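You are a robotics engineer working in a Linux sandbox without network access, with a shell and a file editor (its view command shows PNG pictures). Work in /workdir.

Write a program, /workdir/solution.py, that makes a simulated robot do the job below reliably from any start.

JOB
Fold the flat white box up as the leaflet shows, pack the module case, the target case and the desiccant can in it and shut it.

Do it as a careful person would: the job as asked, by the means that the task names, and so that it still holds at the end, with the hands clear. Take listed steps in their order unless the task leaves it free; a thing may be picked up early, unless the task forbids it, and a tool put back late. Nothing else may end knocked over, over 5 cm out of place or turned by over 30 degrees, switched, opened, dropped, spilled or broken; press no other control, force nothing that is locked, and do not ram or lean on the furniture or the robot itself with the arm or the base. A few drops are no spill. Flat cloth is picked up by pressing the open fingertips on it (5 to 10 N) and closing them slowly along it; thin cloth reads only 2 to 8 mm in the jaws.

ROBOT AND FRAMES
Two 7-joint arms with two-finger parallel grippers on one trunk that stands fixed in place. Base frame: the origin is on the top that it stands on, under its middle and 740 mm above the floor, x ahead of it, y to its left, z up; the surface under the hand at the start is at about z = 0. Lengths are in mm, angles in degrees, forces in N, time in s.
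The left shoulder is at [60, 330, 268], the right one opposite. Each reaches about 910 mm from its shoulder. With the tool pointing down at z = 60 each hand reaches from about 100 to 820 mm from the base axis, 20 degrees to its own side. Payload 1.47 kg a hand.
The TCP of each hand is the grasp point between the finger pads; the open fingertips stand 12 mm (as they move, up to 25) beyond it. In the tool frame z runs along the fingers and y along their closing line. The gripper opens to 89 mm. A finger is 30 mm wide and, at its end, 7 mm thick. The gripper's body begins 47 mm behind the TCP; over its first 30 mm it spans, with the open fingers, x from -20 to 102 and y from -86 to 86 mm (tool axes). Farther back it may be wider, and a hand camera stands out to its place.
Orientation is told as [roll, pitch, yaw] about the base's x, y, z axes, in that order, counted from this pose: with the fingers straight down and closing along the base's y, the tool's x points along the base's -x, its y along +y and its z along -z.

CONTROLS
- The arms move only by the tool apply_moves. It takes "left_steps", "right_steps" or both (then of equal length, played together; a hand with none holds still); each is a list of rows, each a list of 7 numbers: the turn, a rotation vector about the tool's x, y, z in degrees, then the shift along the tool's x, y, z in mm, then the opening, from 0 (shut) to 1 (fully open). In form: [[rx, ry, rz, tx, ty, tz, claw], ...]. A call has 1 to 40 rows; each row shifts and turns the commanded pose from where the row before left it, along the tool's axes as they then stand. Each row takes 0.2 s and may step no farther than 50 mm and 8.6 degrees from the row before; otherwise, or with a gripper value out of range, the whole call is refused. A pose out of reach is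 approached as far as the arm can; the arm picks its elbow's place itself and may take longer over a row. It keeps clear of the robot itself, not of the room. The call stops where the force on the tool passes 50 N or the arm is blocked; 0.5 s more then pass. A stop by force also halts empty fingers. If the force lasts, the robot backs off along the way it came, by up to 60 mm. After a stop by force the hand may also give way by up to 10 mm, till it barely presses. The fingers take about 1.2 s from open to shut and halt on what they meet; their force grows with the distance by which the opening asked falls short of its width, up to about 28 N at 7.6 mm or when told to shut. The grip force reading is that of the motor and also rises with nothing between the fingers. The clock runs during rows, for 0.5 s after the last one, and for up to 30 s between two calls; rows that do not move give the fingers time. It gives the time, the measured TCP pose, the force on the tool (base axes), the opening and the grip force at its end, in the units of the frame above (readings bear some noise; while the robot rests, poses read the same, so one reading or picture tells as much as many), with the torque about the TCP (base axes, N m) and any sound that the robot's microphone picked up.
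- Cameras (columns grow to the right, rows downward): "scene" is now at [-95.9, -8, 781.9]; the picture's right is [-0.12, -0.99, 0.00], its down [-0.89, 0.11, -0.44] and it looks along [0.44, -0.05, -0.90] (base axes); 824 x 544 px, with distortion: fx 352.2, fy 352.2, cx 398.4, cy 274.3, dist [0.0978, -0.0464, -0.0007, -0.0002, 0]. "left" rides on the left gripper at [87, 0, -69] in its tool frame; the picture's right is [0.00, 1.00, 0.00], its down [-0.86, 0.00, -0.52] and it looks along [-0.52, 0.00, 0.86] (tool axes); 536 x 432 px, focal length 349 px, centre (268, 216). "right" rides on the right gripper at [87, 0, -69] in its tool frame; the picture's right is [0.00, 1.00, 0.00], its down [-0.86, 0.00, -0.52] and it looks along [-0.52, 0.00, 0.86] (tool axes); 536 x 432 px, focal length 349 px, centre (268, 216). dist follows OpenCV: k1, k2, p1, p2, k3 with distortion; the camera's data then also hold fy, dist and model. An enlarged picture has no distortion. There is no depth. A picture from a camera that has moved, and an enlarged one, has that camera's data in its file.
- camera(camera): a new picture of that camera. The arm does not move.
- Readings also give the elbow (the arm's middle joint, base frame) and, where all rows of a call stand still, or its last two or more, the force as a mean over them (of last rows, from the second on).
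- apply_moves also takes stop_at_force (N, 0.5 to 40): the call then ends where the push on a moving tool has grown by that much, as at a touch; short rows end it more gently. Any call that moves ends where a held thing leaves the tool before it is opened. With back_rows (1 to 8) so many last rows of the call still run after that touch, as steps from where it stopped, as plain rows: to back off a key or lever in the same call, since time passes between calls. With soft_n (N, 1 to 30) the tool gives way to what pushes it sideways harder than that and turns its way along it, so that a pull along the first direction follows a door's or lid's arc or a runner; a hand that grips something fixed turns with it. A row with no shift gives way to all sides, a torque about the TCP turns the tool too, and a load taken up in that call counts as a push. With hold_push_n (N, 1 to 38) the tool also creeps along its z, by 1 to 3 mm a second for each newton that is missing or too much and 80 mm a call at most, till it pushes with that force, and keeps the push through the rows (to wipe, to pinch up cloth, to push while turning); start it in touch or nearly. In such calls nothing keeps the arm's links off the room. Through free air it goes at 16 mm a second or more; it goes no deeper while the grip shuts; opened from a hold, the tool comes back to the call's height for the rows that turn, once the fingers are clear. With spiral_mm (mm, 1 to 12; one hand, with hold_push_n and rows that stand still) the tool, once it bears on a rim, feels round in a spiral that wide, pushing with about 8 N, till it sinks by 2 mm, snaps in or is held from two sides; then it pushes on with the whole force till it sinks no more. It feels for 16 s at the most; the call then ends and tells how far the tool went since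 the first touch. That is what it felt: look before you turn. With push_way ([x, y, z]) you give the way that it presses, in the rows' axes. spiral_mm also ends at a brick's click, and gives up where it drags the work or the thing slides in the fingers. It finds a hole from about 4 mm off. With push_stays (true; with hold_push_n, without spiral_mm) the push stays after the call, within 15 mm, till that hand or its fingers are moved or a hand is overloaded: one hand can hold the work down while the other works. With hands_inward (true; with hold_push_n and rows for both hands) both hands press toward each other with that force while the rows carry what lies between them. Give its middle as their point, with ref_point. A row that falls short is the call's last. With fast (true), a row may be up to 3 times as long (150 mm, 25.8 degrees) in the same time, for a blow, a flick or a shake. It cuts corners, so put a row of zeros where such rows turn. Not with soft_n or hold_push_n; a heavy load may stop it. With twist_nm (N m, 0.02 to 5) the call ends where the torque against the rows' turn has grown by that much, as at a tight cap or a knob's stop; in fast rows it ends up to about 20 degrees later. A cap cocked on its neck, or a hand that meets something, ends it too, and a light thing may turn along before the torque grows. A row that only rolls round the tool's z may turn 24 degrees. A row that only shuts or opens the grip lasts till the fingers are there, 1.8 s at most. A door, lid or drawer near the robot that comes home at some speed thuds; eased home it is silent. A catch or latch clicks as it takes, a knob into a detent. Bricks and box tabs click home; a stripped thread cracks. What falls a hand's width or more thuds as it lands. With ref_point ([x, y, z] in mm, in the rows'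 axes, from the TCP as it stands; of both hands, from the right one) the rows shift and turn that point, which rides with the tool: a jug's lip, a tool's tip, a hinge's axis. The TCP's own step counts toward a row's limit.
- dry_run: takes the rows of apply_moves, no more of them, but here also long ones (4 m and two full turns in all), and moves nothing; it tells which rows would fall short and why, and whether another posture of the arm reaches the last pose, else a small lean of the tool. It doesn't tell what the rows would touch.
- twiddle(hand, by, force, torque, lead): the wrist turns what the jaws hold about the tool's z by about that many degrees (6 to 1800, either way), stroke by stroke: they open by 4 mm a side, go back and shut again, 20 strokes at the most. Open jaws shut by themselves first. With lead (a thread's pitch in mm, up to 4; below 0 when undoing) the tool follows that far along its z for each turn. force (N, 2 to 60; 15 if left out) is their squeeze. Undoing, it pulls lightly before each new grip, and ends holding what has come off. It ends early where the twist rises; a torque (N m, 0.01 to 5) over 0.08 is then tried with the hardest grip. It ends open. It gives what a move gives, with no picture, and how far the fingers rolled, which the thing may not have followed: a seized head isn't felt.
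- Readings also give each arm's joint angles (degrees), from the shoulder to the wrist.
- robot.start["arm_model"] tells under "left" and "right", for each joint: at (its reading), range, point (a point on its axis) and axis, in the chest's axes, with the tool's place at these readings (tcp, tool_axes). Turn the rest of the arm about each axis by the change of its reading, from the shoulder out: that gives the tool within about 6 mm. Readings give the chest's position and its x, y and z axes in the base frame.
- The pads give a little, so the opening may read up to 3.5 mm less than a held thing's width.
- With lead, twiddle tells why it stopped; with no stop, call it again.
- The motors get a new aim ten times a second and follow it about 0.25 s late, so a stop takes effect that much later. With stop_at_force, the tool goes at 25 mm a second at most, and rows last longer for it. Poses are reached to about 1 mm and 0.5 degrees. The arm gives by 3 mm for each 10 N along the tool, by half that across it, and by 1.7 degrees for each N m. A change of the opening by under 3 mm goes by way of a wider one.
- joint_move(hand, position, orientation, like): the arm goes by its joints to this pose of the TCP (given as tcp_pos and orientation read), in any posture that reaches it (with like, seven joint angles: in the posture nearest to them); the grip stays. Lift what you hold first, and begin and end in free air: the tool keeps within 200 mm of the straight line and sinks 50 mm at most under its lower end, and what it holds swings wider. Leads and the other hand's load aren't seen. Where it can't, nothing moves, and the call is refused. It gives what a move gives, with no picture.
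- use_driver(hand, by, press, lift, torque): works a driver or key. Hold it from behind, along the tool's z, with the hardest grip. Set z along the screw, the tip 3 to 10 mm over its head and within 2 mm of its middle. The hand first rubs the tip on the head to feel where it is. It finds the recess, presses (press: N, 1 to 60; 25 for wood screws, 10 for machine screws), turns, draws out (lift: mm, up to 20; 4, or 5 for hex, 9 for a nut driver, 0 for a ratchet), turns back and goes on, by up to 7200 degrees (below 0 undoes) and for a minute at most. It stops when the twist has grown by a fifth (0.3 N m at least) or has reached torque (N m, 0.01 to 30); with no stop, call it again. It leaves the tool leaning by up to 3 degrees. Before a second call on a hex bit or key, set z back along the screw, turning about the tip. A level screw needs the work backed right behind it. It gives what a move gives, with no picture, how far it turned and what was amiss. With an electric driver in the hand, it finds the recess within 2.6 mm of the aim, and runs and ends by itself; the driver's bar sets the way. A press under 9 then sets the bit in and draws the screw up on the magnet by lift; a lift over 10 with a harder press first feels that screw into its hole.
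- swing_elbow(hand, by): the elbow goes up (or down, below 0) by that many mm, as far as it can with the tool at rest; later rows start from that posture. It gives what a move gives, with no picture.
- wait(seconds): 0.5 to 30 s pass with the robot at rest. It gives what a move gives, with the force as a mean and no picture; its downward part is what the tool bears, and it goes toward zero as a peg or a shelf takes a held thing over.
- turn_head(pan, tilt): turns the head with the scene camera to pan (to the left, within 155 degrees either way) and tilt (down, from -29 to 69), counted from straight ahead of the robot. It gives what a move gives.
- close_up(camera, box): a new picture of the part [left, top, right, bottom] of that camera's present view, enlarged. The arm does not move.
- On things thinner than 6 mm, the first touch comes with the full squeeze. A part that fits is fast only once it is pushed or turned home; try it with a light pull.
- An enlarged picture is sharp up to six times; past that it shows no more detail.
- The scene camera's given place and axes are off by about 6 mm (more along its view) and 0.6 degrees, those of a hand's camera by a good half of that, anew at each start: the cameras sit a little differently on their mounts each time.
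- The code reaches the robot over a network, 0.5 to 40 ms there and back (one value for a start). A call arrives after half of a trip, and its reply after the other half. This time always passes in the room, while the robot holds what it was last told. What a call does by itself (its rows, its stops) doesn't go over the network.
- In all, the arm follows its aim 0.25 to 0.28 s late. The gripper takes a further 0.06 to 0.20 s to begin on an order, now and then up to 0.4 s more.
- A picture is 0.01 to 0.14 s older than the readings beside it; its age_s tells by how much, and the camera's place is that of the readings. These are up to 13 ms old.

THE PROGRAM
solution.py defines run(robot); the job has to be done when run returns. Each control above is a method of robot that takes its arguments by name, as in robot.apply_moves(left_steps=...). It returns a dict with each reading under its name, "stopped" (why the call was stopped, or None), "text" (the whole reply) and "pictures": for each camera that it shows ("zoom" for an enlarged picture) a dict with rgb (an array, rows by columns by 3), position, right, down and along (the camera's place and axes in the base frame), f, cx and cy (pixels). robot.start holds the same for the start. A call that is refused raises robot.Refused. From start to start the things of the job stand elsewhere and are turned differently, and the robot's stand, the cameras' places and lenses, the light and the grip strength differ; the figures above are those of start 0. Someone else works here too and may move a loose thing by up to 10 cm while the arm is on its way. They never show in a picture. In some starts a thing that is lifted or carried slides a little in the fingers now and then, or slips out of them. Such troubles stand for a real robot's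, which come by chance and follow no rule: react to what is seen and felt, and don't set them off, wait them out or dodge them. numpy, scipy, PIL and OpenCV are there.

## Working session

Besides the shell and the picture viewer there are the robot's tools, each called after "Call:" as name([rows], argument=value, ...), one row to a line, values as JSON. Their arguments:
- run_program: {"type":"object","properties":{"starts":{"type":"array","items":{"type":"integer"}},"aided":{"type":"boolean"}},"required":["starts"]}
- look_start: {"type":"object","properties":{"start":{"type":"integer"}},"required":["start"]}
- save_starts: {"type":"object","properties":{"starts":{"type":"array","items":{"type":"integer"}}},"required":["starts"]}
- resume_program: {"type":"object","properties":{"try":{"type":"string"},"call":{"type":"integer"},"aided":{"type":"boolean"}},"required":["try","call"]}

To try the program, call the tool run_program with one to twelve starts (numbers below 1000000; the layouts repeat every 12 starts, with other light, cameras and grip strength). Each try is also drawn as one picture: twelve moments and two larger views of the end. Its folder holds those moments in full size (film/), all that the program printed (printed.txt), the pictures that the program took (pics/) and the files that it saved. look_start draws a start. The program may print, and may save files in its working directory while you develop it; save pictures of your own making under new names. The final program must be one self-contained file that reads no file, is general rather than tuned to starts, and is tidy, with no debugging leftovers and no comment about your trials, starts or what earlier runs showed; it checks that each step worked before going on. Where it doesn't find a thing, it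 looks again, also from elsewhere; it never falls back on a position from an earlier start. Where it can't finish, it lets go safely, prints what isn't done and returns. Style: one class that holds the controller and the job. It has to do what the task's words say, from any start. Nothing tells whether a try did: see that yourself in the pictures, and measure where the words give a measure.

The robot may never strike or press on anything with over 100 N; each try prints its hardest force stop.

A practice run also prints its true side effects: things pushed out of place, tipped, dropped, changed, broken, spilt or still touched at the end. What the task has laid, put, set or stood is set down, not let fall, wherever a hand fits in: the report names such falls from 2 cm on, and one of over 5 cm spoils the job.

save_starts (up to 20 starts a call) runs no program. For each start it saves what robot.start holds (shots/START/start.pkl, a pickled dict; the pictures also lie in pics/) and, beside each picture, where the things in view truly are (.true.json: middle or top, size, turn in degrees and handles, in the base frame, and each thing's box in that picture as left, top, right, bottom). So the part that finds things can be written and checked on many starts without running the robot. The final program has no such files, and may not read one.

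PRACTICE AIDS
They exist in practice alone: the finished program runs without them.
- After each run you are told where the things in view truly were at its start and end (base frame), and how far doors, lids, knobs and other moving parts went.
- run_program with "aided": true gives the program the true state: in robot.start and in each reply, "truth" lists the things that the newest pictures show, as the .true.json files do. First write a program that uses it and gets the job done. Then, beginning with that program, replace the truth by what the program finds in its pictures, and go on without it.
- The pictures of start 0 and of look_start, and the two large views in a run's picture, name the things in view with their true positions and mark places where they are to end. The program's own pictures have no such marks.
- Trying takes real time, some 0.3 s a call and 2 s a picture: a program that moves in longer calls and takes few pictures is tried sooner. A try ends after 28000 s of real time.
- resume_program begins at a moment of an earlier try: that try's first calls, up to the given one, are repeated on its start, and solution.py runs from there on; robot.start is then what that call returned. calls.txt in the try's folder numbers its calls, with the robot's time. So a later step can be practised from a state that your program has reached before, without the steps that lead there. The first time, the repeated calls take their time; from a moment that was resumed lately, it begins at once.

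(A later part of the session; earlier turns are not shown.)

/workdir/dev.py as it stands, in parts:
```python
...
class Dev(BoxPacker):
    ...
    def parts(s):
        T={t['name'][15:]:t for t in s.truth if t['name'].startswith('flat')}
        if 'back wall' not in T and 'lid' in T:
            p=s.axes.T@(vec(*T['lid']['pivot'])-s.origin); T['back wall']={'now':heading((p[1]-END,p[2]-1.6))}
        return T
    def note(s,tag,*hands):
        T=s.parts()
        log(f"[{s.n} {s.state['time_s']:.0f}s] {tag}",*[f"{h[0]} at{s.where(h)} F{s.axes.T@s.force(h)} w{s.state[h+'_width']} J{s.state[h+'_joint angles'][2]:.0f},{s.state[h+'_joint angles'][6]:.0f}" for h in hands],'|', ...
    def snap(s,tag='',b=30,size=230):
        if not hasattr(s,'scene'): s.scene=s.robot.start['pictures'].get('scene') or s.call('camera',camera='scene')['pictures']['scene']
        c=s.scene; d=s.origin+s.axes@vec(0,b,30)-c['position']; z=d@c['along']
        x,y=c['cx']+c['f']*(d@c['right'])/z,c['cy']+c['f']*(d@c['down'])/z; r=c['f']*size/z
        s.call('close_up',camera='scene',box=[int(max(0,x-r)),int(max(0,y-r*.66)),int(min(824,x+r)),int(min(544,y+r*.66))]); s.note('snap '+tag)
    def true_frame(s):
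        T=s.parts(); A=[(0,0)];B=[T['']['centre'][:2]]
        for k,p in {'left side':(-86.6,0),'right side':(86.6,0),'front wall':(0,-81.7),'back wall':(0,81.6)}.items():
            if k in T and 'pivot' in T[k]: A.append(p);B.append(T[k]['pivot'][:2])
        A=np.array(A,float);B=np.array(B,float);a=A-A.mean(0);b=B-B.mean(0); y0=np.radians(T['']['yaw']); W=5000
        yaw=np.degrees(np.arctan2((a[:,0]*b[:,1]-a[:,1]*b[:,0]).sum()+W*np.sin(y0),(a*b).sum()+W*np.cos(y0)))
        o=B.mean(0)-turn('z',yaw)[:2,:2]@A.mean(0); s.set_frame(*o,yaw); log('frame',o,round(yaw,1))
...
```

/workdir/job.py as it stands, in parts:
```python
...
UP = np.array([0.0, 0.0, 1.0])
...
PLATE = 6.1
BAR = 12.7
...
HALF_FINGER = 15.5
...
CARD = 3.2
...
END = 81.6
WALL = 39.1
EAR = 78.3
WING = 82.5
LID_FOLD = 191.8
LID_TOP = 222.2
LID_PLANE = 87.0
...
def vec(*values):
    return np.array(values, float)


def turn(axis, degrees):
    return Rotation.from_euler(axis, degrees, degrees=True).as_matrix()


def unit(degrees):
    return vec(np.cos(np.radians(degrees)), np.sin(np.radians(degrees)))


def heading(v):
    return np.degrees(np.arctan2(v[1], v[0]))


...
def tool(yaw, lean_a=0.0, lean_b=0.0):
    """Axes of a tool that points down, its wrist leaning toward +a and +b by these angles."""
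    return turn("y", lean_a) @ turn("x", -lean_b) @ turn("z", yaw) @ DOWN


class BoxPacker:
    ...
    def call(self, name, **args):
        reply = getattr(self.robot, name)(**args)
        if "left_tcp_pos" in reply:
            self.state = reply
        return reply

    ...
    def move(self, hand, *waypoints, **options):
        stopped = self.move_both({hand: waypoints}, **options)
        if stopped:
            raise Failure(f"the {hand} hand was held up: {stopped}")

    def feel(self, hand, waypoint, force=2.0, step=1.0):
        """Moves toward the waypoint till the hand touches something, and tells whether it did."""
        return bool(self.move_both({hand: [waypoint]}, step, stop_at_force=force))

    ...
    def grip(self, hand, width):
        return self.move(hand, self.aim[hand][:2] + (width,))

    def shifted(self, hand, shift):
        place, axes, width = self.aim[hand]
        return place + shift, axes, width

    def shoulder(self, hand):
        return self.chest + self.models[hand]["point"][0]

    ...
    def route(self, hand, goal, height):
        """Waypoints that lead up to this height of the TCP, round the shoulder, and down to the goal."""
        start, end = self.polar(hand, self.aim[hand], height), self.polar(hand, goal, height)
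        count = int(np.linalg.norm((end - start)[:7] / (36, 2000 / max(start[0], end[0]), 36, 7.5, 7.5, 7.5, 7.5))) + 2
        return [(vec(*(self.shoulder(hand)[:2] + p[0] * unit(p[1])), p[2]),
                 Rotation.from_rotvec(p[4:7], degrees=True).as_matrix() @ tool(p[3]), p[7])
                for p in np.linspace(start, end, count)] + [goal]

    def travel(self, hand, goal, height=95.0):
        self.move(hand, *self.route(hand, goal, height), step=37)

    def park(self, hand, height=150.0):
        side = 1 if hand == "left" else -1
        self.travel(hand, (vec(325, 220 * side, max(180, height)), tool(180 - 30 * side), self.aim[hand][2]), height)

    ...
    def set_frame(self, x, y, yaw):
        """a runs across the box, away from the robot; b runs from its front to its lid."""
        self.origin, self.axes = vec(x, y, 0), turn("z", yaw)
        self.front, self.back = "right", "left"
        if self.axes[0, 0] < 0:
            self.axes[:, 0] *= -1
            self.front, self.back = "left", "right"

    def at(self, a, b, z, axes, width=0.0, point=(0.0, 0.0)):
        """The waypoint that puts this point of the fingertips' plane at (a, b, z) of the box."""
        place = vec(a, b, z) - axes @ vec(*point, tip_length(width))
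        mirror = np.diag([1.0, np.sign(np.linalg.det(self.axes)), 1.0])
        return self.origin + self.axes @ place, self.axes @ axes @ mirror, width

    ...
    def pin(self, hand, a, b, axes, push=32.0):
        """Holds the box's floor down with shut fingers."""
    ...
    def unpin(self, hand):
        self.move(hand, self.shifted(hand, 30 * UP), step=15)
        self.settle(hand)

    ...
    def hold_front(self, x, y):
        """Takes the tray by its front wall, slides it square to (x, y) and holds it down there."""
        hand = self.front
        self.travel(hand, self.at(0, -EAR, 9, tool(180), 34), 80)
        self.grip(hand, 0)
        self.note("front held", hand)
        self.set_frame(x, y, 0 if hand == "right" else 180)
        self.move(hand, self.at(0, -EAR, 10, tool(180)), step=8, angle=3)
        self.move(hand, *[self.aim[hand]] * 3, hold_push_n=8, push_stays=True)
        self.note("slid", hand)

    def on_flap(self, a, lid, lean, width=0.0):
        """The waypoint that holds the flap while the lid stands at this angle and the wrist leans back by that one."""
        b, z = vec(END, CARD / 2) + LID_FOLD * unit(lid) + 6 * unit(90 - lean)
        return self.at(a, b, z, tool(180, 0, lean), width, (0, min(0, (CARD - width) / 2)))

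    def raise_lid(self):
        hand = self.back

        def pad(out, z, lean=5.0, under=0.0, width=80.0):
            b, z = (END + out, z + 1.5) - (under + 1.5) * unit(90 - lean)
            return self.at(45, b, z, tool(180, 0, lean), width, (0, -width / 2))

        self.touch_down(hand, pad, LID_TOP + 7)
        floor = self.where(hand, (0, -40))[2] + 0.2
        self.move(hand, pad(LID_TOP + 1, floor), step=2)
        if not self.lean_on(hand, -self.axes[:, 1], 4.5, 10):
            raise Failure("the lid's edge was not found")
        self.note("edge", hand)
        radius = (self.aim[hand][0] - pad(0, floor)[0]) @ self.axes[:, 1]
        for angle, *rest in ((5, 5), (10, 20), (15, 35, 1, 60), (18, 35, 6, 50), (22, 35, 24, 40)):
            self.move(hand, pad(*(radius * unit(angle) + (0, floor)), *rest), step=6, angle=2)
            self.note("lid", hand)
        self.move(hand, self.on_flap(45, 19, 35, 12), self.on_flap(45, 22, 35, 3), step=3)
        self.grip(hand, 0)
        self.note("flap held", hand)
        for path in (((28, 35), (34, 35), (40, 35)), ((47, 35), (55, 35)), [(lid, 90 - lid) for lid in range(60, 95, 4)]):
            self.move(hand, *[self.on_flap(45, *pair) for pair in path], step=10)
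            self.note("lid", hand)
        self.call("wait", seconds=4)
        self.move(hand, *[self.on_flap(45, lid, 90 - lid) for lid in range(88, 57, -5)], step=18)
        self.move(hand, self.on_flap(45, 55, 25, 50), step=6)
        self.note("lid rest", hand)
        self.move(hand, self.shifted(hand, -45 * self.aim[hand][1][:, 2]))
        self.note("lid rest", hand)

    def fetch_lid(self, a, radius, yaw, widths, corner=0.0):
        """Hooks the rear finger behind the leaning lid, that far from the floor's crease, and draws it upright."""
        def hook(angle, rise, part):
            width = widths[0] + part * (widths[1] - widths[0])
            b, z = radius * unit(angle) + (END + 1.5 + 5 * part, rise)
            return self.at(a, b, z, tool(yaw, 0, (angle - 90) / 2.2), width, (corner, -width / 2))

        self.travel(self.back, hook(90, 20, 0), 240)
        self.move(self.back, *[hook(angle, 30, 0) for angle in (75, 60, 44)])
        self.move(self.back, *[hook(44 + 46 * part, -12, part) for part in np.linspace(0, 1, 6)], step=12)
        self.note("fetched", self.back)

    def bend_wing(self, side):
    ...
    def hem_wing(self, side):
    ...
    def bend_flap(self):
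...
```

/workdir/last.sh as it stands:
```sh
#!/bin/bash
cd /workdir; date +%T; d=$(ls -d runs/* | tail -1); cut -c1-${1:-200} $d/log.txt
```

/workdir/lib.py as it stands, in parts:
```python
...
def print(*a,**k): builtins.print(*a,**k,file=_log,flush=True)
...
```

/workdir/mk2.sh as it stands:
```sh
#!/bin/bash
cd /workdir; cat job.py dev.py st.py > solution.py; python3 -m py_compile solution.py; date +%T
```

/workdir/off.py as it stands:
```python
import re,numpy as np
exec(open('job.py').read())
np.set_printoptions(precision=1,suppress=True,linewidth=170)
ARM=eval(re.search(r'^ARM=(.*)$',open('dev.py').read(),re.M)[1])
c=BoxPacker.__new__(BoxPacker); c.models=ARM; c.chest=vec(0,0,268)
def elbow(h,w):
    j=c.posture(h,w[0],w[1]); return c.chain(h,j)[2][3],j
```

```bash
cd /workdir
python3 - <<'E'
s=open('job.py').read()
i=s.index('    def raise_lid(self):'); j=s.index('    def fetch_lid(')
s=s[:i]+'''    def crease_back(self):
        """Tips the tray up over its back crease while the lid lies on the table."""
        hand = self.front

        def tipped(angle):
            place = vec(0, END, CARD / 2) + turn("x", -angle) @ vec(0, -EAR - END, 6)
            return self.at(*place, tool(180, 0, angle + min(3, angle / 3)))

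        for angles in ((3, 6, 10), (14, 18), (22, 26), (32, 40), (46, 52, 58)):
            self.move(hand, *map(tipped, angles), step=8, angle=3)
            self.note("tipped", hand)
        self.call("wait", seconds=4)
        self.move(hand, *map(tipped, range(54, -1, -6)), step=12, angle=4)
        self.grip(hand, 20)
        self.grip(hand, 0)
        self.move(hand, *[self.aim[hand]] * 3, hold_push_n=8, push_stays=True)
        self.note("creased", hand)

    def raise_lid(self):
        hand = self.back

        def pad(angle, out, rise, width=50.0):
            b, z = LID_TOP * unit(angle) + (END + out, rise)
            return self.at(45, b, z, tool(180, 0, 5), width, (0, -width / 2))

        self.travel(hand, pad(24, 8, -15), 200)
        for angles in ((26, 30, 35, 40), (50, 60), (70, 80, 90, 96)):
            self.move(hand, *[pad(angle, 2, -15) for angle in angles], step=10)
            self.note("lid", hand)
        self.call("wait", seconds=4)
        self.move(hand, *[pad(angle, 2, -15) for angle in (85, 70, 55, 44)], pad(44, 8, 60), step=15)
        self.note("lid rest", hand)

'''+s[j:]
s=s.replace('''        self.move(hand, *[self.aim[hand]] * 3, hold_push_n=8, push_stays=True)
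        self.note("slid", hand)''','''        self.note("slid", hand)''')
s=s.replace("self.at(0, -EAR, 9, tool(180), 34)","self.at(0, -EAR, 8, tool(180), 34)").replace("self.at(0, -EAR, 10, tool(180))","self.at(0, -EAR, 8.5, tool(180))")
open('job.py','w').write(s)
E
cat > st.py <<'E'
def stage(robot):
    c=Dev(robot,169); c.origin=vec(255,-70,0); c.snap(b=100); c.true_frame(); c.show='FW LB RB BW LID LW RW FL'.split()
    c.travel('left',(vec(330,335,180),tool(180),0.0),180)
    c.crease_back(); c.snap(b=100); c.true_frame()
    c.raise_lid(); c.snap(b=100); c.show='BW LID LW RW FL'.split()
    T=c.parts()
    if T.get('back wall',{'now':50})['now']<20: return
    c.bend_wing(1); c.snap(b=100); c.hem_wing(1)
    c.bend_wing(-1); c.hem_wing(-1)
    c.bend_flap(); c.park('left',240); c.snap(b=100)
E
./mk2.sh
```

```text
16:03:28
```

Call:
resume_program(try="041_start5", call=169, aided=true)

```text
start 5: the program ran to its end; ended at 549 s after 81 calls; force stops 0; side effects: sample box front is still touched; sample box inner is still touched; picture: runs/044_start5/film.png
truly, at the start (base frame, mm): flat white box middle [151.0, 62.0, 2.0], turned 4.0 degrees; module case middle [413.0, -608.0, 10.0], turned -53.0 degrees; flat white box inside top [151.0, 63.0, 3.0], turned 4.0 degrees; target case middle [367.0, -454.0, 11.0], turned -54.0 degrees; desiccant can middle [248.0, -412.0, 16.0], turned 45.0 degrees; leaflet middle [507.0, 48.0, 133.0], turned -96.0 degrees; flat white box right front ear middle [264.0, -33.0, 2.0], turned to 0.0 degrees (shut 90.0, open 0.0); flat white box right side middle [257.0, 69.0, 2.0], turned to 0.0 degrees (shut 90.0, open 0.0); flat white box inner wall middle [162.0, -85.0, 2.0], turned to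 0.0 degrees (shut 90.0, open 0.0); flat white box wall top middle [160.0, -62.0, 2.0], turned to 0.0 degrees (shut 90.0, open 0.0); flat white box front wall middle [158.0, -39.0, 2.0], turned to -0.0 degrees (shut 90.0, open 0.0); hex key middle [499.0, -352.0, 1.0], turned -78.0 degrees; flat white box right back ear middle [249.0, 170.0, 2.0], turned to 0.0 degrees (shut 90.0, open 0.0); test socket middle [182.0, -979.0, 6.0], turned -84.0 degrees; test socket middle [100.0, -979.0, 6.0], turned -95.0 degrees; hex key middle [259.0, -412.0, 2.0], turned -104.0 degrees
truly, at the end (base frame, mm): flat white box middle [255.0, -67.0, 2.0], turned 0.0 degrees; module case middle [413.0, -608.0, 10.0], turned -53.0 degrees; flat white box inside top [255.0, -65.0, 3.0], turned 0.0 degrees; target case middle [367.0, -454.0, 11.0], turned -54.0 degrees; desiccant can middle [248.0, -412.0, 16.0], turned 45.0 degrees; flat white box inner wall middle [255.0, -142.0, 22.0], turned to 97.0 degrees (shut 90.0, open 0.0); flat white box front wall middle [255.0, -148.0, 21.0], turned to 89.6 degrees (shut 90.0, open 0.0); flat white box wall top middle [255.0, -145.0, 41.0], turned to 83.7 degrees (shut 90.0, open 0.0); flat white box right front ear middle [318.0, -145.0, 22.0], turned to 89.5 degrees (shut 90.0, open 0.0); flat white box left front ear middle [192.0, -146.0, 22.0], turned to 89.5 degrees (shut 90.0, open 0.0); flat white box right side middle [342.0, -66.0, 21.0], turned to 88.5 degrees (shut 90.0, open 0.0); flat white box left side middle [168.0, -67.0, 21.0], turned to 88.5 degrees (shut 90.0, open 0.0); flat white box lid flap middle [253.0, 191.0, 111.0], turned to 0.9 degrees (shut 90.0, open 0.0); flat white box left back ear middle [189.0, 14.0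, 21.0], turned to 83.6 degrees (shut 90.0, open 0.0); flat white box right back ear middle [319.0, 15.0, 21.0], turned to 81.9 degrees (shut 90.0, open 0.0); flat white box back wall middle [254.0, 31.0, 12.0], turned to 32.6 degrees (shut 90.0, open 0.0)
truly, parts that move: flat white box right front ear turns from 90 (shut) to 0 (open) degrees: 0 at the start, 0 to 90 on the way, 89.5 at the end; flat white box right side turns from 90 (shut) to 0 (open) degrees: 0 at the start, 0 to 88.5 on the way, 88.5 at the end; flat white box inner wall turns from 90 (shut) to 0 (open) degrees: 0 at the start, 0 to 99.1 on the way, 97 at the end; flat white box wall top turns from 90 (shut) to 0 (open) degrees: 0 at the start, 0 to 83.7 on the way, 83.7 at the end; flat white box front wall turns from 90 (shut) to 0 (open) degrees: -0 at the start, -0 to 90.7 on the way, 89.6 at the end; flat white box right back ear turns from 90 (shut) to 0 (open) degrees: 0 at the start, 0 to 86 on the way, 81.9 at the end; flat white box left side turns from 90 (shut) to 0 (open) degrees: 88.3 at the start, 88.3 to 88.6 on the way, 88.5 at the end; flat white box left back ear turns from 90 (shut) to 0 (open) degrees: 83.6 at the start, 83.3 to 86 on the way, 83.6 at the end
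```

```bash
cd /workdir && ./last.sh 240
```

```text
16:11:38
[171 372s] snap  | LS=88 RS=88 LF=90 RF=90 LB=84 RB=78 FW=90 WT=82 IW=99 LID? LW? RW? [255, -71, 2] 0.0 0
frame [255.2 -70.6] 0.1
[173 376s] tipped r at[  0.5 -74.8  33.4] F[ 0.1 -2.   4.4] w10.0 J9,57 | LB=84 RB=78 FW=91 BW=10 LID? LW? RW? [256, -69, 15] 0.0 10
[174 378s] tipped r at[  0.6 -68.1  55.8] F[-0.7 -2.3  4.7] w10.0 J13,63 | LB=84 RB=78 FW=91 BW=16 LID? LW? RW? [256, -65, 27] 0.0 18
[175 379s] tipped r at[  0.  -58.6  75.9] F[-0.6 -3.5  5.9] w10.4 J16,68 | LB=83 RB=78 FW=91 BW=23 LID? LW? RW? [256, -60, 38] 0.0 25
[176 381s] tipped r at[  1.1 -36.6 106.6] F[-1.4  0.6  4.1] w11.5 J18,74 | LB=83 RB=82 FW=91 BW=33 LID? LW? RW? [257, -47, 54] 0.0 37
[177 383s] tipped r at[ -0.2   2.9 138.5] F[ 0.3 -0.6  6.2] w10.7 J18,80 | LB=86 RB=86 FW=91 BW=57 LID? LW? RW? [256, -29, 70] -1.0 57
[182 396s] creased r at[ -0.8 -75.2   6.5] F[-1.5  0.3  5.4] w9.4 J3,42 | LB=83 RB=79 FW=90 BW=23 LID? LW? RW? [254, -67, 2] 0.0 0
[183 396s] snap  | LB=83 RB=79 FW=90 BW=23 LID? LW? RW? [254, -67, 2] 0.0 0
frame [254.2 -67.2] -0.0
[185 400s] lid l at[ 45.2 228.5 130.1] F[ 0.8  1.7 -0.6] w50.0 J1,28 | FW=90 BW=35 LID=5 LB? RB? [255, -68, 2] 0.0 0
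[186 402s] lid l at[ 45.  169.8 178.3] F[-0.7 -0.1  0.2] w50.0 J6,35 | LB=86 FW=90 BW=52 LID=8 RB? LW? [255, -67, 2] 0.0 0
[187 406s] lid l at[ 44.5  34.6 207.3] F[-0.   0.3  0.6] w50.0 J17,50 | FW=90 BW=88 LID=10 LB? RB? LW? [255, -67, 2] 0.0 0
[189 415s] lid rest l at[ 44.  225.7 216.2] F[0.3 0.9 0.2] w49.7 J2,29 | LB=84 RB=84 FW=90 BW=40 LID? LW? RW? [255, -67, 2] 0.0 0
[190 415s] snap  | LB=84 RB=84 FW=90 BW=40 LID? LW? RW? [255, -67, 2] 0.0 0
[193 423s] fetched l at[105.6  78.4 161.9] F[-0.8  0.7  0.2] w19.6 J15,46 | BW=39 LID? LW? FL? [255, -67, 2] 0.0 0
[195 425s] wing held l at[104.9  86.9 159. ] F[ 0.3  0.  -0.6] w0.4 J15,45 | BW=39 LW? FL? [255, -67, 2] 0.0 0
[196 428s] twist l at[ 93.6  68.6 158.8] F[-0.4 -0.1 -0.1] w0.4 J15,-12 | BW=39 LW? FL? [255, -67, 2] 0.0 0
[197 430s] twist l at[ 78.3  65.2 158.6] F[ 0.1 -0.1  0. ] w0.4 J15,-51 | BW=39 LW? FL? [255, -67, 2] 0.0 0
[200 438s] wing rest l at[ 92.4  65.7 157.6] F[ 0.  -0.3 -0.3] w24.9 J16,-17 | BW=39 LID? LW? FL? [255, -67, 2] 0.0 0
[201 438s] snap  | BW=39 LID? LW? FL? [255, -67, 2] 0.0 0
[204 449s] fetched l at[ 86.8  73.  210.2] F[-0.1 -0.2  0.7] w55.5 J17,77 | BW=39 LID? LW? FL? [255, -67, 2] 0.0 0
[205 452s] astride l at[ 98.2  81.5 157.1] F[1.  0.2 0.1] w57.7 J18,88 | BW=39 LW? FL? [255, -67, 2] 0.0 0
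[206 454s] hem l at[ 93.8  87.4 155.9] F[-0.2 -0.  -0.5] w34.0 J18,90 | BW=39 LW? FL? [255, -67, 2] 0.0 0
[207 456s] hem l at[ 88.9  82.6 155.5] F[-0.   0.1 -0.6] w27.1 J17,72 | BW=39 LW? FL? [255, -67, 2] 0.0 0
[208 458s] hem l at[ 81.4  81.1 155.9] F[ 0.3  0.6 -0.3] w20.2 J17,53 | BW=39 LW? FL? [255, -67, 2] 0.0 0
[209 459s] hem l at[ 72.9  83.7 154.9] F[ 0.6 -0.2  0.7] w9.2 J17,47 | BW=39 LW? FL? [255, -67, 2] 0.0 0
[210 460s] hem shut l at[ 72.9  83.7 155.5] F[-0.1  0.2  0.4] w0.0 J17,47 | BW=39 LW? FL? [255, -67, 2] 0.0 0
[213 468s] hem rest l at[ 79.3  68.3 203.9] F[-0.5  0.5 -0.6] w45.4 J18,56 | BW=39 LID? LW? FL? [255, -67, 2] 0.0 0
[216 476s] fetched l at[-107.7   79.5  161.3] F[ 0.  -0.7  0. ] w19.5 J27,62 | BW=39 LID? RW? FL? [255, -67, 2] 0.0 0
[218 478s] wing held l at[-107.5   88.   158.6] F[-0.4 -0.2  0.1] w0.0 J27,62 | BW=39 RW? FL? [255, -67, 2] 0.0 0
[219 481s] twist l at[-95.4  67.8 158.2] F[ 0.5 -0.5  0.8] w0.0 J38,117 | BW=39 LID? RW? FL? [255, -67, 2] 0.0 0
[220 483s] twist l at[-80.7  64.8 158.2] F[1.  0.5 0.1] w0.0 J45,152 | BW=39 RW? FL? [255, -67, 2] 0.0 0
[223 491s] wing rest l at[-94.   67.3 158. ] F[-0.2  0.1 -0.4] w24.8 J39,122 | BW=39 LID? RW? FL? [255, -67, 2] 0.0 0
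  <225> ELBOW [-40.2, 425.1, 532.3]
[226 502s] fetched l at[-89.3  72.9 209.5] F[ 0.6  0.9 -1.2] w55.0 J19,34 | BW=39 LID? RW? FL? [255, -66, 2] 0.0 0
[227 505s] astride l at[-101.1   82.1  155.5] F[0.1 0.2 0.5] w47.6 J19,23 | BW=39 RW? FL? [255, -66, 2] 0.0 0
[228 506s] hem l at[-96.6  88.4 156.4] F[ 0.7 -0.7 -0.2] w33.9 J18,20 | BW=39 RW? FL? [255, -66, 2] 0.0 0
[229 508s] hem l at[-90.6  84.1 155.9] F[-0.2  0.3 -0.5] w27.5 J20,37 | BW=39 RW? FL? [255, -66, 2] 0.0 0
[230 510s] hem l at[-83.4  80.4 155.7] F[-0.6  0.5  0.4] w20.4 J23,56 | BW=38 RW? FL? [255, -66, 2] 0.0 0
[231 512s] hem l at[-74.1  83.9 155.6] F[-0.4 -0.1 -0.5] w9.9 J23,60 | BW=38 RW? FL? [255, -66, 2] 0.0 0
[232 513s] hem shut l at[-74.2  83.9 156.4] F[ 0.3 -0.2 -0.3] w0.0 J23,60 | BW=38 RW? FL? [255, -66, 2] 0.0 0
[235 521s] hem rest l at[-81.4  67.6 205.7] F[0.1 0.  0.4] w44.8 J22,54 | BW=39 LID? RW? FL? [255, -67, 2] 0.0 0
[238 529s] fetched l at[ -0.7  77.8 210.1] F[-0.7  0.8 -0.5] w19.5 J17,53 | BW=39 LW? RW? FL? [255, -67, 2] 0.0 0
[240 532s] flap held l at[ -0.8  87.4 201.2] F[ 0.2 -0.1 -0.5] w0.0 J16,52 | BW=39 LW? RW? FL? [255, -67, 2] 0.0 0
[241 534s] flap l at[ -1.1 134.1 193.8] F[-0.9 -0.6  0.4] w0.0 J18,54 | BW=39 LW? RW? [255, -67, 2] 0.0 0
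[242 535s] flap l at[ -0.9 177.5 175.3] F[-0.9 -0.3  0.3] w0.0 J20,56 | BW=39 [255, -67, 2] 0.0 0
[243 537s] flap l at[ -1.5 215.1 142.8] F[-0.4 -0.1  0.6] w0.0 J22,61 | BW=38 [255, -66, 2] 0.0 0
[244 538s] flap l at[ -1.1 240.4 102.5] F[ 0.9 -0.3  0.1] w0.0 J25,70 | BW=33 [254, -67, 2] 0.0 0
[248 547s] flap rest l at[ -0.8 193.2 193.5] F[-0.   0.3 -0.2] w39.7 J19,53 | BW=33 LW? RW? [255, -67, 2] 0.0 0
  <249> ELBOW [-51.4, 423.3, 528.0]
[250 549s] snap  | BW=33 LID? LW? RW? [255, -67, 2] 0.0 0
```

```bash
cd /workdir
python3 - <<'E'
s=open('job.py').read()
i=s.index('    def raise_lid(self):')
s=s[:i]+'''    def fetch_lid(self, dwell=0):
        """Hooks the rear finger behind the leaning lid and draws it upright."""
        hand = self.back

        def pad(angle, out, rise):
            b, z = LID_TOP * unit(angle) + (END + out, rise)
            return self.at(45, b, z, tool(180), 50, (0, -25))

        self.travel(hand, pad(24, 8, -15), 210)
        self.move(hand, *[pad(angle, 2, -15) for angle in range(25, 90, 8)], step=14)
        if dwell:
            self.move(hand, pad(98, 2, -15), step=10)
            self.call("wait", seconds=dwell)
            self.move(hand, pad(89, 2, -15), step=10)
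        self.note("fetched", hand)

    def behind_lid(self, a, z, width=50.0):
        return self.at(a, LID_PLANE + 1.5, z, tool(180), width, (0, -width / 2))

    def bend_wing(self, side):
        hand = self.back

        def held(angle, width=0.0):
            spin = turn("z", -side * angle)
            return self.at(*(vec(side * WING, LID_PLANE, 160) + spin @ vec(23 * side, 0, 0)), spin @ tool(180), width)

        self.move(hand, *[self.behind_lid(side * a, z) for a, z in ((68, 207), (82, 185), (92, 160), (105.5, 160))], step=12)
        self.note("at wing", hand)
        self.move(hand, held(0, 6), step=4)
        self.grip(hand, 0)
        self.note("wing held", hand)
        self.move(hand, *map(held, range(15, 61, 15)), angle=6)
        self.note("twist", hand)
        self.move(hand, *map(held, range(72, 101, 14)), angle=6)
        self.note("twist", hand)
        self.call("wait", seconds=4)
        self.move(hand, held(85), held(65), angle=6)
        self.grip(hand, 25)
        self.move(hand, self.shifted(hand, 50 * UP))
        self.note("wing rest", hand)

    def hem_wing(self, side):
        hand = self.back

        def astride(rear, front, z):
            span = vec(*front) - (rear, 0)
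            width = np.linalg.norm(span)
            axes = tool(180 + side * (90 - heading(span)))
            return self.at(side * (WING + rear), LID_PLANE + 1.5, z, axes, width, (-side * HALF_FINGER, -width / 2))

        self.move(hand, astride(-22, (16, 42), 207), step=12)
        self.move(hand, astride(-12, (22, 39), 190), astride(-10, (22, 37), 160), step=6)
        self.note("astride", hand)
        for rear, front in ((-10, (14, 24)), (-12, (0, 25)), (-16, (-14, 20)), (-24, (-24, 10))):
            self.move(hand, astride(rear, front, 160), step=2, angle=4)
            self.note("hem", hand)
        self.grip(hand, 0)
        self.note("hem shut", hand)
        self.call("wait", seconds=4)
        self.move(hand, astride(-16, (-14, 50), 160), step=3)
        self.move(hand, astride(-26, (-26, 50), 207), step=10)
        self.note("hem rest", hand)

    def bend_flap(self):
        hand = self.back
        self.move(hand, self.behind_lid(30, 207), self.behind_lid(30, 199), step=12)
        self.move(hand, self.on_flap(30, 88.5, 0, 6), step=4)
        self.grip(hand, 0)
        self.note("flap held", hand)
        for lid, lean in ((75, 10), (60, 20), (45, 30), (30, 42)):
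            self.move(hand, self.on_flap(30, lid, -lean), step=10)
            self.note("flap", hand)
        self.call("wait", seconds=4)
        self.move(hand, self.on_flap(30, 42, -16), step=10)
        self.grip(hand, 40)
        self.move(hand, self.shifted(hand, -45 * self.aim[hand][1][:, 2]))
        self.note("flap rest", hand)
'''
open('job.py','w').write(s)
E
cat > t.py <<'E'
from off import *
c.set_frame(0,0,0)
for side in (1,-1):
  for rear,front in ((-22,(16,42)),(-10,(22,37)),(-10, (14, 24)), (-12, (0, 25)), (-16, (-14, 20)), (-24, (-24, 10))):
    span = vec(*front) - (rear, 0); width = np.linalg.norm(span); axes = tool(180 + side * (90 - heading(span)))
    w=c.at(side*(WING+rear),0,0,axes,width,(-side*HALF_FINGER,-width/2))
    print(side,[((w[0]+w[1]@vec(x,y*width/2,0))[:2]*(side,1)-(WING,0)) for y in(-1,1) for x in (-15.5,15.5)])
E
python3 t.py
```

```text
1 [array([-22.,   0.]), array([ 1. , 20.8]), array([ 16., -42.]), array([ 39. , -21.2])]
1 [array([-10.,   0.]), array([13.4, 20.3]), array([ 22., -37.]), array([ 45.4, -16.7])]
1 [array([-10.,   0.]), array([11.9, 21.9]), array([ 14., -24.]), array([35.9, -2.1])]
1 [array([-12.,   0.]), array([15.9, 13.4]), array([  0., -25.]), array([ 27.9, -11.6])]
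1 [array([-16.,   0.]), array([14.8,  3.1]), array([-14., -20.]), array([ 16.8, -16.9])]
1 [array([-24.,   0.]), array([ 7., -0.]), array([-24., -10.]), array([  7., -10.])]
-1 [array([ 1. , 20.8]), array([-22.,   0.]), array([ 39. , -21.2]), array([ 16., -42.])]
-1 [array([13.4, 20.3]), array([-10.,   0.]), array([ 45.4, -16.7]), array([ 22., -37.])]
-1 [array([11.9, 21.9]), array([-10.,   0.]), array([35.9, -2.1]), array([ 14., -24.])]
-1 [array([15.9, 13.4]), array([-12.,   0.]), array([ 27.9, -11.6]), array([  0., -25.])]
-1 [array([14.8,  3.1]), array([-16.,   0.]), array([ 16.8, -16.9]), array([-14., -20.])]
-1 [array([7., 0.]), array([-24.,   0.]), array([  7., -10.]), array([-24., -10.])]
```

```bash
cd /workdir && cat > st.py <<'E'
def stage(robot):
    c=Dev(robot,189); c.origin=vec(255,-70,0); c.snap(b=100); c.true_frame(); c.show='BW LID LW RW FL'.split()
    c.move('right', *[c.aim['right']] * 3, hold_push_n=14, push_stays=True); c.note('hold','right')
    c.fetch_lid()
    c.bend_wing(1); c.snap(b=100); c.fetch_lid(); c.hem_wing(1)
    c.bend_wing(-1); c.fetch_lid(); c.snap(b=100); c.hem_wing(-1)
    c.bend_flap(); c.travel('left',(vec(330,335,200),tool(180),0.0),200); c.snap(b=100)
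E
./mk2.sh
```

```text
16:13:44
```

Call:
resume_program(try="044_start5", call=189, aided=true)

```text
start 5: the program ran to its end; ended at 550 s after 62 calls; force stops 0; side effects: sample box is still touched; sample box front is still touched; sample box inner is still touched; picture: runs/045_start5/film.png
truly, at the start (base frame, mm): flat white box middle [151.0, 62.0, 2.0], turned 4.0 degrees; module case middle [413.0, -608.0, 10.0], turned -53.0 degrees; flat white box inside top [151.0, 63.0, 3.0], turned 4.0 degrees; target case middle [367.0, -454.0, 11.0], turned -54.0 degrees; desiccant can middle [248.0, -412.0, 16.0], turned 45.0 degrees; leaflet middle [507.0, 48.0, 133.0], turned -96.0 degrees; flat white box right front ear middle [264.0, -33.0, 2.0], turned to 0.0 degrees (shut 90.0, open 0.0); flat white box right side middle [257.0, 69.0, 2.0], turned to 0.0 degrees (shut 90.0, open 0.0); flat white box inner wall middle [162.0, -85.0, 2.0], turned to 0.0 degrees (shut 90.0, open 0.0); flat white box wall top middle [160.0, -62.0, 2.0], turned to 0.0 degrees (shut 90.0, open 0.0); flat white box front wall middle [158.0, -39.0, 2.0], turned to -0.0 degrees (shut 90.0, open 0.0); hex key middle [499.0, -352.0, 1.0], turned -78.0 degrees; flat white box right back ear middle [249.0, 170.0, 2.0], turned to 0.0 degrees (shut 90.0, open 0.0); test socket middle [182.0, -979.0, 6.0], turned -84.0 degrees; test socket middle [100.0, -979.0, 6.0], turned -95.0 degrees; hex key middle [259.0, -412.0, 2.0], turned -104.0 degrees
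truly, at the end (base frame, mm): flat white box middle [259.0, -65.0, 2.0], turned -1.0 degrees; module case middle [413.0, -608.0, 10.0], turned -53.0 degrees; flat white box inside top [259.0, -63.0, 3.0], turned -1.0 degrees; target case middle [367.0, -454.0, 11.0], turned -54.0 degrees; desiccant can middle [248.0, -412.0, 16.0], turned 45.0 degrees; flat white box inner wall middle [258.0, -140.0, 22.0], turned to 95.7 degrees (shut 90.0, open 0.0); flat white box front wall middle [258.0, -147.0, 21.0], turned to 89.4 degrees (shut 90.0, open 0.0); flat white box wall top middle [258.0, -143.0, 41.0], turned to 85.0 degrees (shut 90.0, open 0.0); flat white box right front ear middle [321.0, -144.0, 22.0], turned to 89.5 degrees (shut 90.0, open 0.0); flat white box left front ear middle [195.0, -143.0, 22.0], turned to 89.5 degrees (shut 90.0, open 0.0); flat white box right side middle [345.0, -66.0, 21.0], turned to 88.6 degrees (shut 90.0, open 0.0); flat white box left side middle [172.0, -64.0, 21.0], turned to 88.6 degrees (shut 90.0, open 0.0); flat white box right back ear middle [324.0, 15.0, 21.0], turned to 84.0 degrees (shut 90.0, open 0.0); flat white box left back ear middle [194.0, 16.0, 21.0], turned to 84.1 degrees (shut 90.0, open 0.0); flat white box back wall middle [259.0, 31.0, 15.0], turned to 42.3 degrees (shut 90.0, open 0.0); flat white box lid flap middle [261.0, 155.0, 146.0], turned to 58.0 degrees (shut 90.0, open 0.0)
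truly, parts that move: flat white box right front ear turns from 90 (shut) to 0 (open) degrees: 0 at the start, 0 to 90 on the way, 89.5 at the end; flat white box right side turns from 90 (shut) to 0 (open) degrees: 0 at the start, 0 to 88.7 on the way, 88.6 at the end; flat white box inner wall turns from 90 (shut) to 0 (open) degrees: 0 at the start, 0 to 99.1 on the way, 95.7 at the end; flat white box wall top turns from 90 (shut) to 0 (open) degrees: 0 at the start, 0 to 85 on the way, 85 at the end; flat white box front wall turns from 90 (shut) to 0 (open) degrees: -0 at the start, -0 to 90.7 on the way, 89.4 at the end; flat white box right back ear turns from 90 (shut) to 0 (open) degrees: 0 at the start, 0 to 89.3 on the way, 84 at the end; flat white box left side turns from 90 (shut) to 0 (open) degrees: 88.3 at the start, 88.3 to 88.7 on the way, 88.6 at the end; flat white box left back ear turns from 90 (shut) to 0 (open) degrees: 83.6 at the start, 83.3 to 88.3 on the way, 84.1 at the end
```

```bash
cd /workdir && ./last.sh 240
```

```text
16:24:07
[191 415s] snap  | LS=88 RS=88 LF=90 RF=90 LB=84 RB=84 FW=90 WT=83 IW=98 BW=40 LID? LW? RW? [255, -67, 2] 0.0 0
frame [254.8 -67.4] 0.1
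[192 416s] hold r at[  0.5 -78.2   5.9] F[-2.2 -4.3 16.5] w9.1 J4,43 | BW=40 LID? LW? RW? [255, -67, 2] 0.0 0
[194 424s] fetched l at[ 46.7  61.7 205.9] F[ 0.6  1.1 -0.5] w50.0 J18,52 | BW=84 LID=7 LW? [255, -67, 2] 0.0 0
[195 426s] at wing l at[108.3  63.5 158.4] F[-0.8  0.4  0.4] w50.0 J15,48 | BW=83 LID=6 LW? [255, -67, 2] 0.0 0
[197 429s] wing held l at[106.7  86.5 159. ] F[0.  0.1 0.2] w3.2 J14,45 | BW=83 LID=6 LW? [255, -67, 2] 0.0 0
[198 432s] twist l at[ 95.   66.4 158.6] F[-0.  -0.4  1. ] w3.1 J14,-11 | BW=82 LID=8 RW=59 LW? [255, -67, 2] 0.0 0
[199 434s] twist l at[ 79.1  63.4 158.7] F[ 0.4  0.3 -0.2] w3.1 J14,-50 | BW=82 LID=8 RW=99 LW? [255, -67, 2] 0.0 0
[203 443s] wing rest l at[ 92.8  65.7 208.1] F[-0.2  0.2  0.3] w25.0 J15,-17 | BW=36 RW=56 LID? LW? FL? [255, -66, 2] 0.0 0
[204 443s] snap  | BW=36 RW=56 LID? LW? FL? [255, -66, 2] 0.0 0
[206 453s] fetched l at[ 45.   60.8 206.2] F[-0.3  0.6  0.6] w49.9 J27,50 | BW=84 LID=6 RW=56 LW? [256, -66, 2] 0.0 0
[208 458s] astride l at[100.2  79.7 159.5] F[0.1 1.4 0.1] w49.7 J28,86 | BW=84 LID=6 RW=56 LW? [256, -66, 2] 0.0 0
[209 459s] hem l at[ 97.2  86.2 159.8] F[ 1.8  1.1 -0.4] w37.6 J28,89 | BW=83 LID=6 RW=54 LW? [255, -66, 2] 0.0 1
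[210 461s] hem l at[ 92.   82.3 159.8] F[3.8 0.7 1.3] w35.0 J27,71 | BW=82 LID=7 RW=78 LW? [254, -65, 2] 1.0 1
[211 463s] hem l at[ 85.   79.8 160.2] F[ 4.8  0.4 -1. ] w32.4 J26,52 | BW=81 LID=8 RW=101 LW? [253, -64, 3] 2.0 1
[212 464s] hem l at[ 78.5  82.7 161.1] F[8.7 1.1 0. ] w31.8 J26,46 | BW=77 LID=8 RW=108 LW? [251, -63, 3] 3.0 1
[213 465s] hem shut l at[ 78.2  82.7 161. ] F[ 8.  -0.   0.3] w31.8 J26,46 | BW=77 LID=8 RW=108 LW? [250, -63, 3] 3.0 1
[216 474s] hem rest l at[ 72.6  63.1 206.4] F[ 0.5  0.8 -0.3] w50.1 J27,48 | BW=84 LID=6 RW=63 LW? [252, -65, 3] 2.0 1
[217 478s] at wing l at[-105.5   62.7  158.9] F[1.8 0.3 0. ] w50.1 J38,60 | BW=83 LID=6 RW? [253, -65, 2] 2.0 1
[219 481s] wing held l at[-104.8   85.4  159.6] F[1.  0.3 0. ] w3.0 J35,58 | BW=83 LID=6 RW? [253, -65, 3] 2.0 1
[220 484s] twist l at[-94.1  66.5 158. ] F[-3.3  2.3  0.4] w3.3 J48,112 | BW=87 LID=3 LW=58 RW? [254, -65, 2] 1.0 0
[221 486s] twist l at[-78.3  64.1 158.2] F[-3.5  2.4  0.3] w3.3 J54,147 | BW=89 LID=2 LW=100 RW? [256, -65, 2] 1.0 0
[225 495s] wing rest l at[-91.5  64.5 209.2] F[ 0.3 -0.1  0.1] w25.0 J44,117 | BW=39 LW=56 LID? RW? FL? [256, -65, 2] 1.0 0
[227 504s] fetched l at[ 45.6  62.4 206.4] F[-0.1  0.4 -0.2] w50.0 J23,50 | BW=84 LID=6 RW=63 LW? [256, -65, 2] 0.0 1
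[228 504s] snap  | BW=84 LID=6 RW=63 LW? [256, -65, 2] 0.0 1
[230 511s] astride l at[-100.2   79.   159.4] F[0.3 0.6 0.3] w48.8 J26,22 | BW=84 LID=6 LW=56 RW? [256, -65, 2] 0.0 0
[231 512s] hem l at[-95.9  86.1 159.6] F[-2.9 -0.2 -0.5] w37.1 J24,17 | BW=84 LID=6 LW=55 RW? [256, -65, 2] 0.0 0
[232 514s] hem l at[-91.2  82.  159.5] F[-3.7  0.9  0.5] w34.9 J27,34 | BW=83 LID=7 LW=79 RW? [258, -64, 2] 0.0 0
[233 515s] hem l at[-84.2  78.5 159.4] F[-5.2 -0.3  0.6] w32.0 J30,52 | BW=82 LID=8 LW=102 RW? [259, -64, 2] -1.0 0
[234 517s] hem l at[-75.9  82.5 160.1] F[-7.5  0.1 -0.3] w31.5 J31,56 | BW=81 LID=9 LW=110 RW? [262, -62, 2] -3.0 1
[235 518s] hem shut l at[-75.8  82.4 160. ] F[-6.3 -0.5  0.6] w31.5 J31,56 | BW=81 LID=9 LW=110 RW? [263, -62, 2] -3.0 1
[238 526s] hem rest l at[-70.2  62.2 207.1] F[ 0.1  1.2 -0.2] w50.1 J30,58 | BW=85 LID=6 LW=64 RW? [261, -64, 3] -2.0 1
[241 532s] flap held l at[ 29.3  83.5 198.6] F[-1.8 -0.3  1. ] w3.1 J24,48 | BW=80 LID=6 LW=64 RW=63 [260, -64, 2] -1.0 0
[242 533s] flap l at[ 30.2 128.4 192.1] F[-3.  0.  0.] w3.1 J25,50 | BW=67 LID=6 LW=64 RW=63 FL=21 [260, -64, 2] -1.0 0
[243 535s] flap l at[ 30.5 174.1 174.3] F[-0.7  0.5  2.5] w3.1 J27,53 | BW=53 LID=6 LW=64 RW=63 FL=46 [260, -64, 2] -1.0 0
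[244 536s] flap l at[ 30.9 215.3 143.2] F[-1.8  5.6  7. ] w3.1 J30,58 | BW=40 LID=5 LW=64 RW=63 FL=73 [259, -64, 1] -1.0 0
[245 538s] flap l at[ 30.6 246.6 101.7] F[1.4 6.8 5.1] w3.1 J32,68 | BW=28 LW=64 RW=63 FL=102 [259, -65, 2] -1.0 0
[249 547s] flap rest l at[ 30.7 207.9 178.5] F[-1.  -0.6 -0.9] w40.2 J22,45 | BW=40 LW=64 RW=63 FL=58 [259, -65, 2] -1.0 0
[251 550s] snap  | BW=42 FL=58 LID? LW? RW? [259, -65, 2] -1.0 0
```

```bash
cd /workdir
python3 - <<'E'
s=open('job.py').read()
s=s.replace('''astride(-12, (22, 39), 190), astride(-10, (22, 37), 160), step=6)''','''astride(-12, (28, 35), 190), astride(-10, (30, 32), 160), step=6)''')
s=s.replace('''((-10, (14, 24)), (-12, (0, 25)), (-16, (-14, 20)), (-24, (-24, 10)))''','''((-10, (24, 17)), (-10, (12, 22)), (-12, (0, 25)), (-16, (-14, 21)), (-24, (-24, 10)))''')
s=s.replace('''        self.move(hand, astride(-22, (16, 42), 207), step=12)''','''        self.move(hand, astride(-22, (20, 38), 207), step=12)''')
i=s.index('    def on_flap('); j=s.index('    def crease_back(')
s=s[:i]+s[j:]
i=s.index('    def bend_flap(')
s=s[:i]+'''    def bend_flap(self):
        hand = self.back

        def held(wall, lid, lean, width=0.0):
            b, z = vec(END, CARD / 2) + WALL * unit(wall) + LID * unit(wall + lid) + 6 * unit(90 + lean)
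            return self.at(30, b, z, tool(180, 0, -lean), width, (0, min(0, (CARD - width) / 2)))

        self.move(hand, self.behind_lid(30, 207), self.behind_lid(30, 199), step=12)
        self.move(hand, held(83, 7, 0, 6), step=4)
        self.grip(hand, 0)
        self.note("flap held", hand)
        self.move(hand, held(65, 15, 0), held(55, 25, 4), held(45, 35, 10), step=5)
        self.note("lid bent", hand)
        self.move(hand, held(38, 25, 20), held(30, 17, 31), held(22, 11, 43), step=10)
        self.note("flap", hand)
        self.call("wait", seconds=4)
        self.move(hand, held(32, 14, 18), step=10)
        self.grip(hand, 40)
        self.move(hand, self.shifted(hand, -45 * self.aim[hand][1][:, 2]))
        self.note("flap rest", hand)

    # ---------------------------------------------------------------- packing

    def pack(self, place, yaw, width, a, b, lean):
        hand = "right"
        out = place - self.shoulder(hand)[:2]
        yaw += 180 * (unit(yaw) @ out > 0)
        axes = turn("z", yaw) @ tool(0, -lean)
        grasp = vec(*place, 27) - 10 * (axes[:, 2] + UP)
        self.travel(hand, (grasp, axes, width + 24))
        self.grip(hand, 0)
        self.note("grasped", hand)
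        axes = turn("z", 90) @ tool(0, -lean)
        goal = self.origin + self.axes @ vec(a, b, 27 + CARD + 4) - 10 * (axes[:, 2] + UP)
        self.move(hand, *self.route(hand, (goal, axes, 0.0), 79), step=25, laden=True)
        self.call("wait", seconds=0.5)
        self.note("carried", hand)
        self.feel(hand, self.shifted(hand, -9 * UP))
        self.note("set", hand)
        self.grip(hand, width + 8)
        self.move(hand, self.shifted(hand, 55 * UP))

    # ---------------------------------------------------------------- shutting

    def shut(self):
        back, front = self.back, self.front

        def behind(angle):
            b, z = (WALL + LID) * unit(angle) + (END + BAR + 2, -20)
            return self.at(45, b, z, tool(180))

        def on_lid(gap, along, lean=0.0, width=0.0, a=0.0):
            b, z = vec(END, WALL + CARD / 2) + along * unit(180 - gap) + CARD / 2 * unit(90 - gap)
            return self.at(a, b, z, tool(180, 0, lean), width, (0, width / 2 + PLATE * (gap > lean)))

        def guide(b):
            return self.at(0, b, 47, tool(90, 0, -10), 0, (-HALF_FINGER, 0))

        self.travel(back, behind(32), 240)
        self.move(back, *map(behind, range(40, 90, 8)), step=12)
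        self.note("upright", back)
        for gaps in ((80, 70, 60), (52,), (45,), (38,)):
            self.move(back, *[on_lid(gap, 130, a=gap - 38) for gap in gaps], step=8)
            self.note("over", back)
        self.move(back, on_lid(28, 90, 12, 50), on_lid(20, 62, 22, 84), on_lid(16, 62, 24, 84), step=8)
        self.move(back, on_lid(16, 75, 24, 84), step=3)
        self.note("backed", back)
        self.travel(front, guide(-110), 100)
        for b in (-84, -76, -70.5):
            self.move(front, guide(b), step=3)
            self.note("guide", front, back)
        for gap in (11, 7):
            self.move(back, on_lid(gap, 77, gap + 9, 84), step=1.5, angle=1.5)
            self.note("tuck", front, back)
        self.move(front, guide(-110), step=8)
        self.move(back, on_lid(1, 77, 10, 84), step=1.5, angle=1.5)
        self.note("down", back)
        self.move(back, self.shifted(back, 40 * UP + 4 * self.axes[:, 1]), step=8)
        self.note("free", back)
'''
s=s.replace("LID_FOLD = 191.8","LID = 152.8")
s=s.replace('''        self.grip(hand, 20)
        self.grip(hand, 0)
        self.move(hand, *[self.aim[hand]] * 3, hold_push_n=8, push_stays=True)
        self.note("creased", hand)''','''        self.grip(hand, 20)
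        self.grip(hand, 0)
        self.let_go()
        self.note("creased", hand)''')
s=s.replace('''    def crease_back(self):''','''    def let_go(self):
        self.grip(self.front, 30)
        self.unpin(self.front)

    def crease_back(self):''')
open('job.py','w').write(s)
s=open('dev.py').read()
s=s.replace("w{s.state[h+'_width']} J","M{s.state[h+'_moment'][2]} w{s.state[h+'_width']} J")
open('dev.py','w').write(s)
E
cat > st.py <<'E'
def stage(robot):
    c=Dev(robot,189); c.origin=vec(255,-70,0); c.snap(b=100); c.true_frame(); c.show='BW LID LW RW FL'.split()
    c.let_go(); c.pin('right',0,-35,tool(180,0,-12),30)
    c.fetch_lid()
    c.bend_wing(1); c.fetch_lid(); c.hem_wing(1)
    c.bend_wing(-1); c.fetch_lid(); c.hem_wing(-1)
    c.bend_flap(); c.travel('left',(vec(330,335,200),tool(180),0.0),200); c.snap(b=100); c.true_frame()
    c.unpin('right'); c.hold_front(255,-10); c.let_go()
    c.pack(vec(413,-608),-53,52,-38,2,0)
    c.pack(vec(367,-454),-54,48,36,-22,0)
    c.pack(vec(248,-412),-24,29,36,42,10)
    c.park('right'); c.snap(b=60)
E
./mk2.sh
```

```text
16:25:44
```

Call:
resume_program(try="044_start5", call=189, aided=true)

```text
start 5: the program ran to its end; ended at 452 s after 20 calls; force stops 1, the hardest at 50 N; side effects: sample box is still touched; picture: runs/046_start5/film.png
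truly, at the start (base frame, mm): flat white box middle [151.0, 62.0, 2.0], turned 4.0 degrees; module case middle [413.0, -608.0, 10.0], turned -53.0 degrees; flat white box inside top [151.0, 63.0, 3.0], turned 4.0 degrees; target case middle [367.0, -454.0, 11.0], turned -54.0 degrees; desiccant can middle [248.0, -412.0, 16.0], turned 45.0 degrees; leaflet middle [507.0, 48.0, 133.0], turned -96.0 degrees; flat white box right front ear middle [264.0, -33.0, 2.0], turned to 0.0 degrees (shut 90.0, open 0.0); flat white box right side middle [257.0, 69.0, 2.0], turned to 0.0 degrees (shut 90.0, open 0.0); flat white box inner wall middle [162.0, -85.0, 2.0], turned to 0.0 degrees (shut 90.0, open 0.0); flat white box wall top middle [160.0, -62.0, 2.0], turned to 0.0 degrees (shut 90.0, open 0.0); flat white box front wall middle [158.0, -39.0, 2.0], turned to -0.0 degrees (shut 90.0, open 0.0); hex key middle [499.0, -352.0, 1.0], turned -78.0 degrees; flat white box right back ear middle [249.0, 170.0, 2.0], turned to 0.0 degrees (shut 90.0, open 0.0); test socket middle [182.0, -979.0, 6.0], turned -84.0 degrees; test socket middle [100.0, -979.0, 6.0], turned -95.0 degrees; hex key middle [259.0, -412.0, 2.0], turned -104.0 degrees
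truly, at the end (base frame, mm): flat white box middle [255.0, -67.0, 2.0], turned 0.0 degrees; module case middle [413.0, -608.0, 10.0], turned -53.0 degrees; flat white box inside top [255.0, -66.0, 3.0], turned 0.0 degrees; desiccant can middle [248.0, -412.0, 16.0], turned 45.0 degrees; flat white box inner wall middle [255.0, -142.0, 22.0], turned to 95.8 degrees (shut 90.0, open 0.0); flat white box wall top middle [255.0, -146.0, 41.0], turned to 83.1 degrees (shut 90.0, open 0.0); flat white box front wall middle [255.0, -149.0, 21.0], turned to 89.3 degrees (shut 90.0, open 0.0); flat white box right front ear middle [318.0, -146.0, 22.0], turned to 89.7 degrees (shut 90.0, open 0.0); flat white box left front ear middle [192.0, -146.0, 22.0], turned to 89.5 degrees (shut 90.0, open 0.0); flat white box right side middle [342.0, -67.0, 21.0], turned to 88.3 degrees (shut 90.0, open 0.0); flat white box left side middle [168.0, -67.0, 21.0], turned to 88.5 degrees (shut 90.0, open 0.0); flat white box left back ear middle [190.0, 13.0, 21.0], turned to 83.7 degrees (shut 90.0, open 0.0); flat white box right back ear middle [320.0, 14.0, 21.0], turned to 82.6 degrees (shut 90.0, open 0.0); flat white box back wall middle [255.0, 30.0, 13.0], turned to 36.4 degrees (shut 90.0, open 0.0); flat white box right lid wing middle [345.0, 103.0, 81.0], turned to 56.0 degrees (shut 90.0, open 0.0); flat white box lid middle [255.0, 108.0, 70.0], turned to -0.6 degrees (shut 90.0, open 0.0)
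truly, parts that move: flat white box right front ear turns from 90 (shut) to 0 (open) degrees: 0 at the start, 0 to 89.7 on the way, 89.7 at the end; flat white box right side turns from 90 (shut) to 0 (open) degrees: 0 at the start, 0 to 88.5 on the way, 88.3 at the end; flat white box inner wall turns from 90 (shut) to 0 (open) degrees: 0 at the start, 0 to 97.6 on the way, 95.8 at the end; flat white box wall top turns from 90 (shut) to 0 (open) degrees: 0 at the start, 0 to 83.1 on the way, 83.1 at the end; flat white box front wall turns from 90 (shut) to 0 (open) degrees: -0 at the start, -0 to 89.6 on the way, 89.3 at the end; flat white box right back ear turns from 90 (shut) to 0 (open) degrees: 0 at the start, 0 to 83.6 on the way, 82.6 at the end; flat white box lid flap turns from 90 (shut) to 0 (open) degrees: 1 at the start, 1 to 1 on the way, 1 at the end; flat white box left side turns from 90 (shut) to 0 (open) degrees: 88.5 at the start, 88.5 to 88.5 on the way, 88.5 at the end
```

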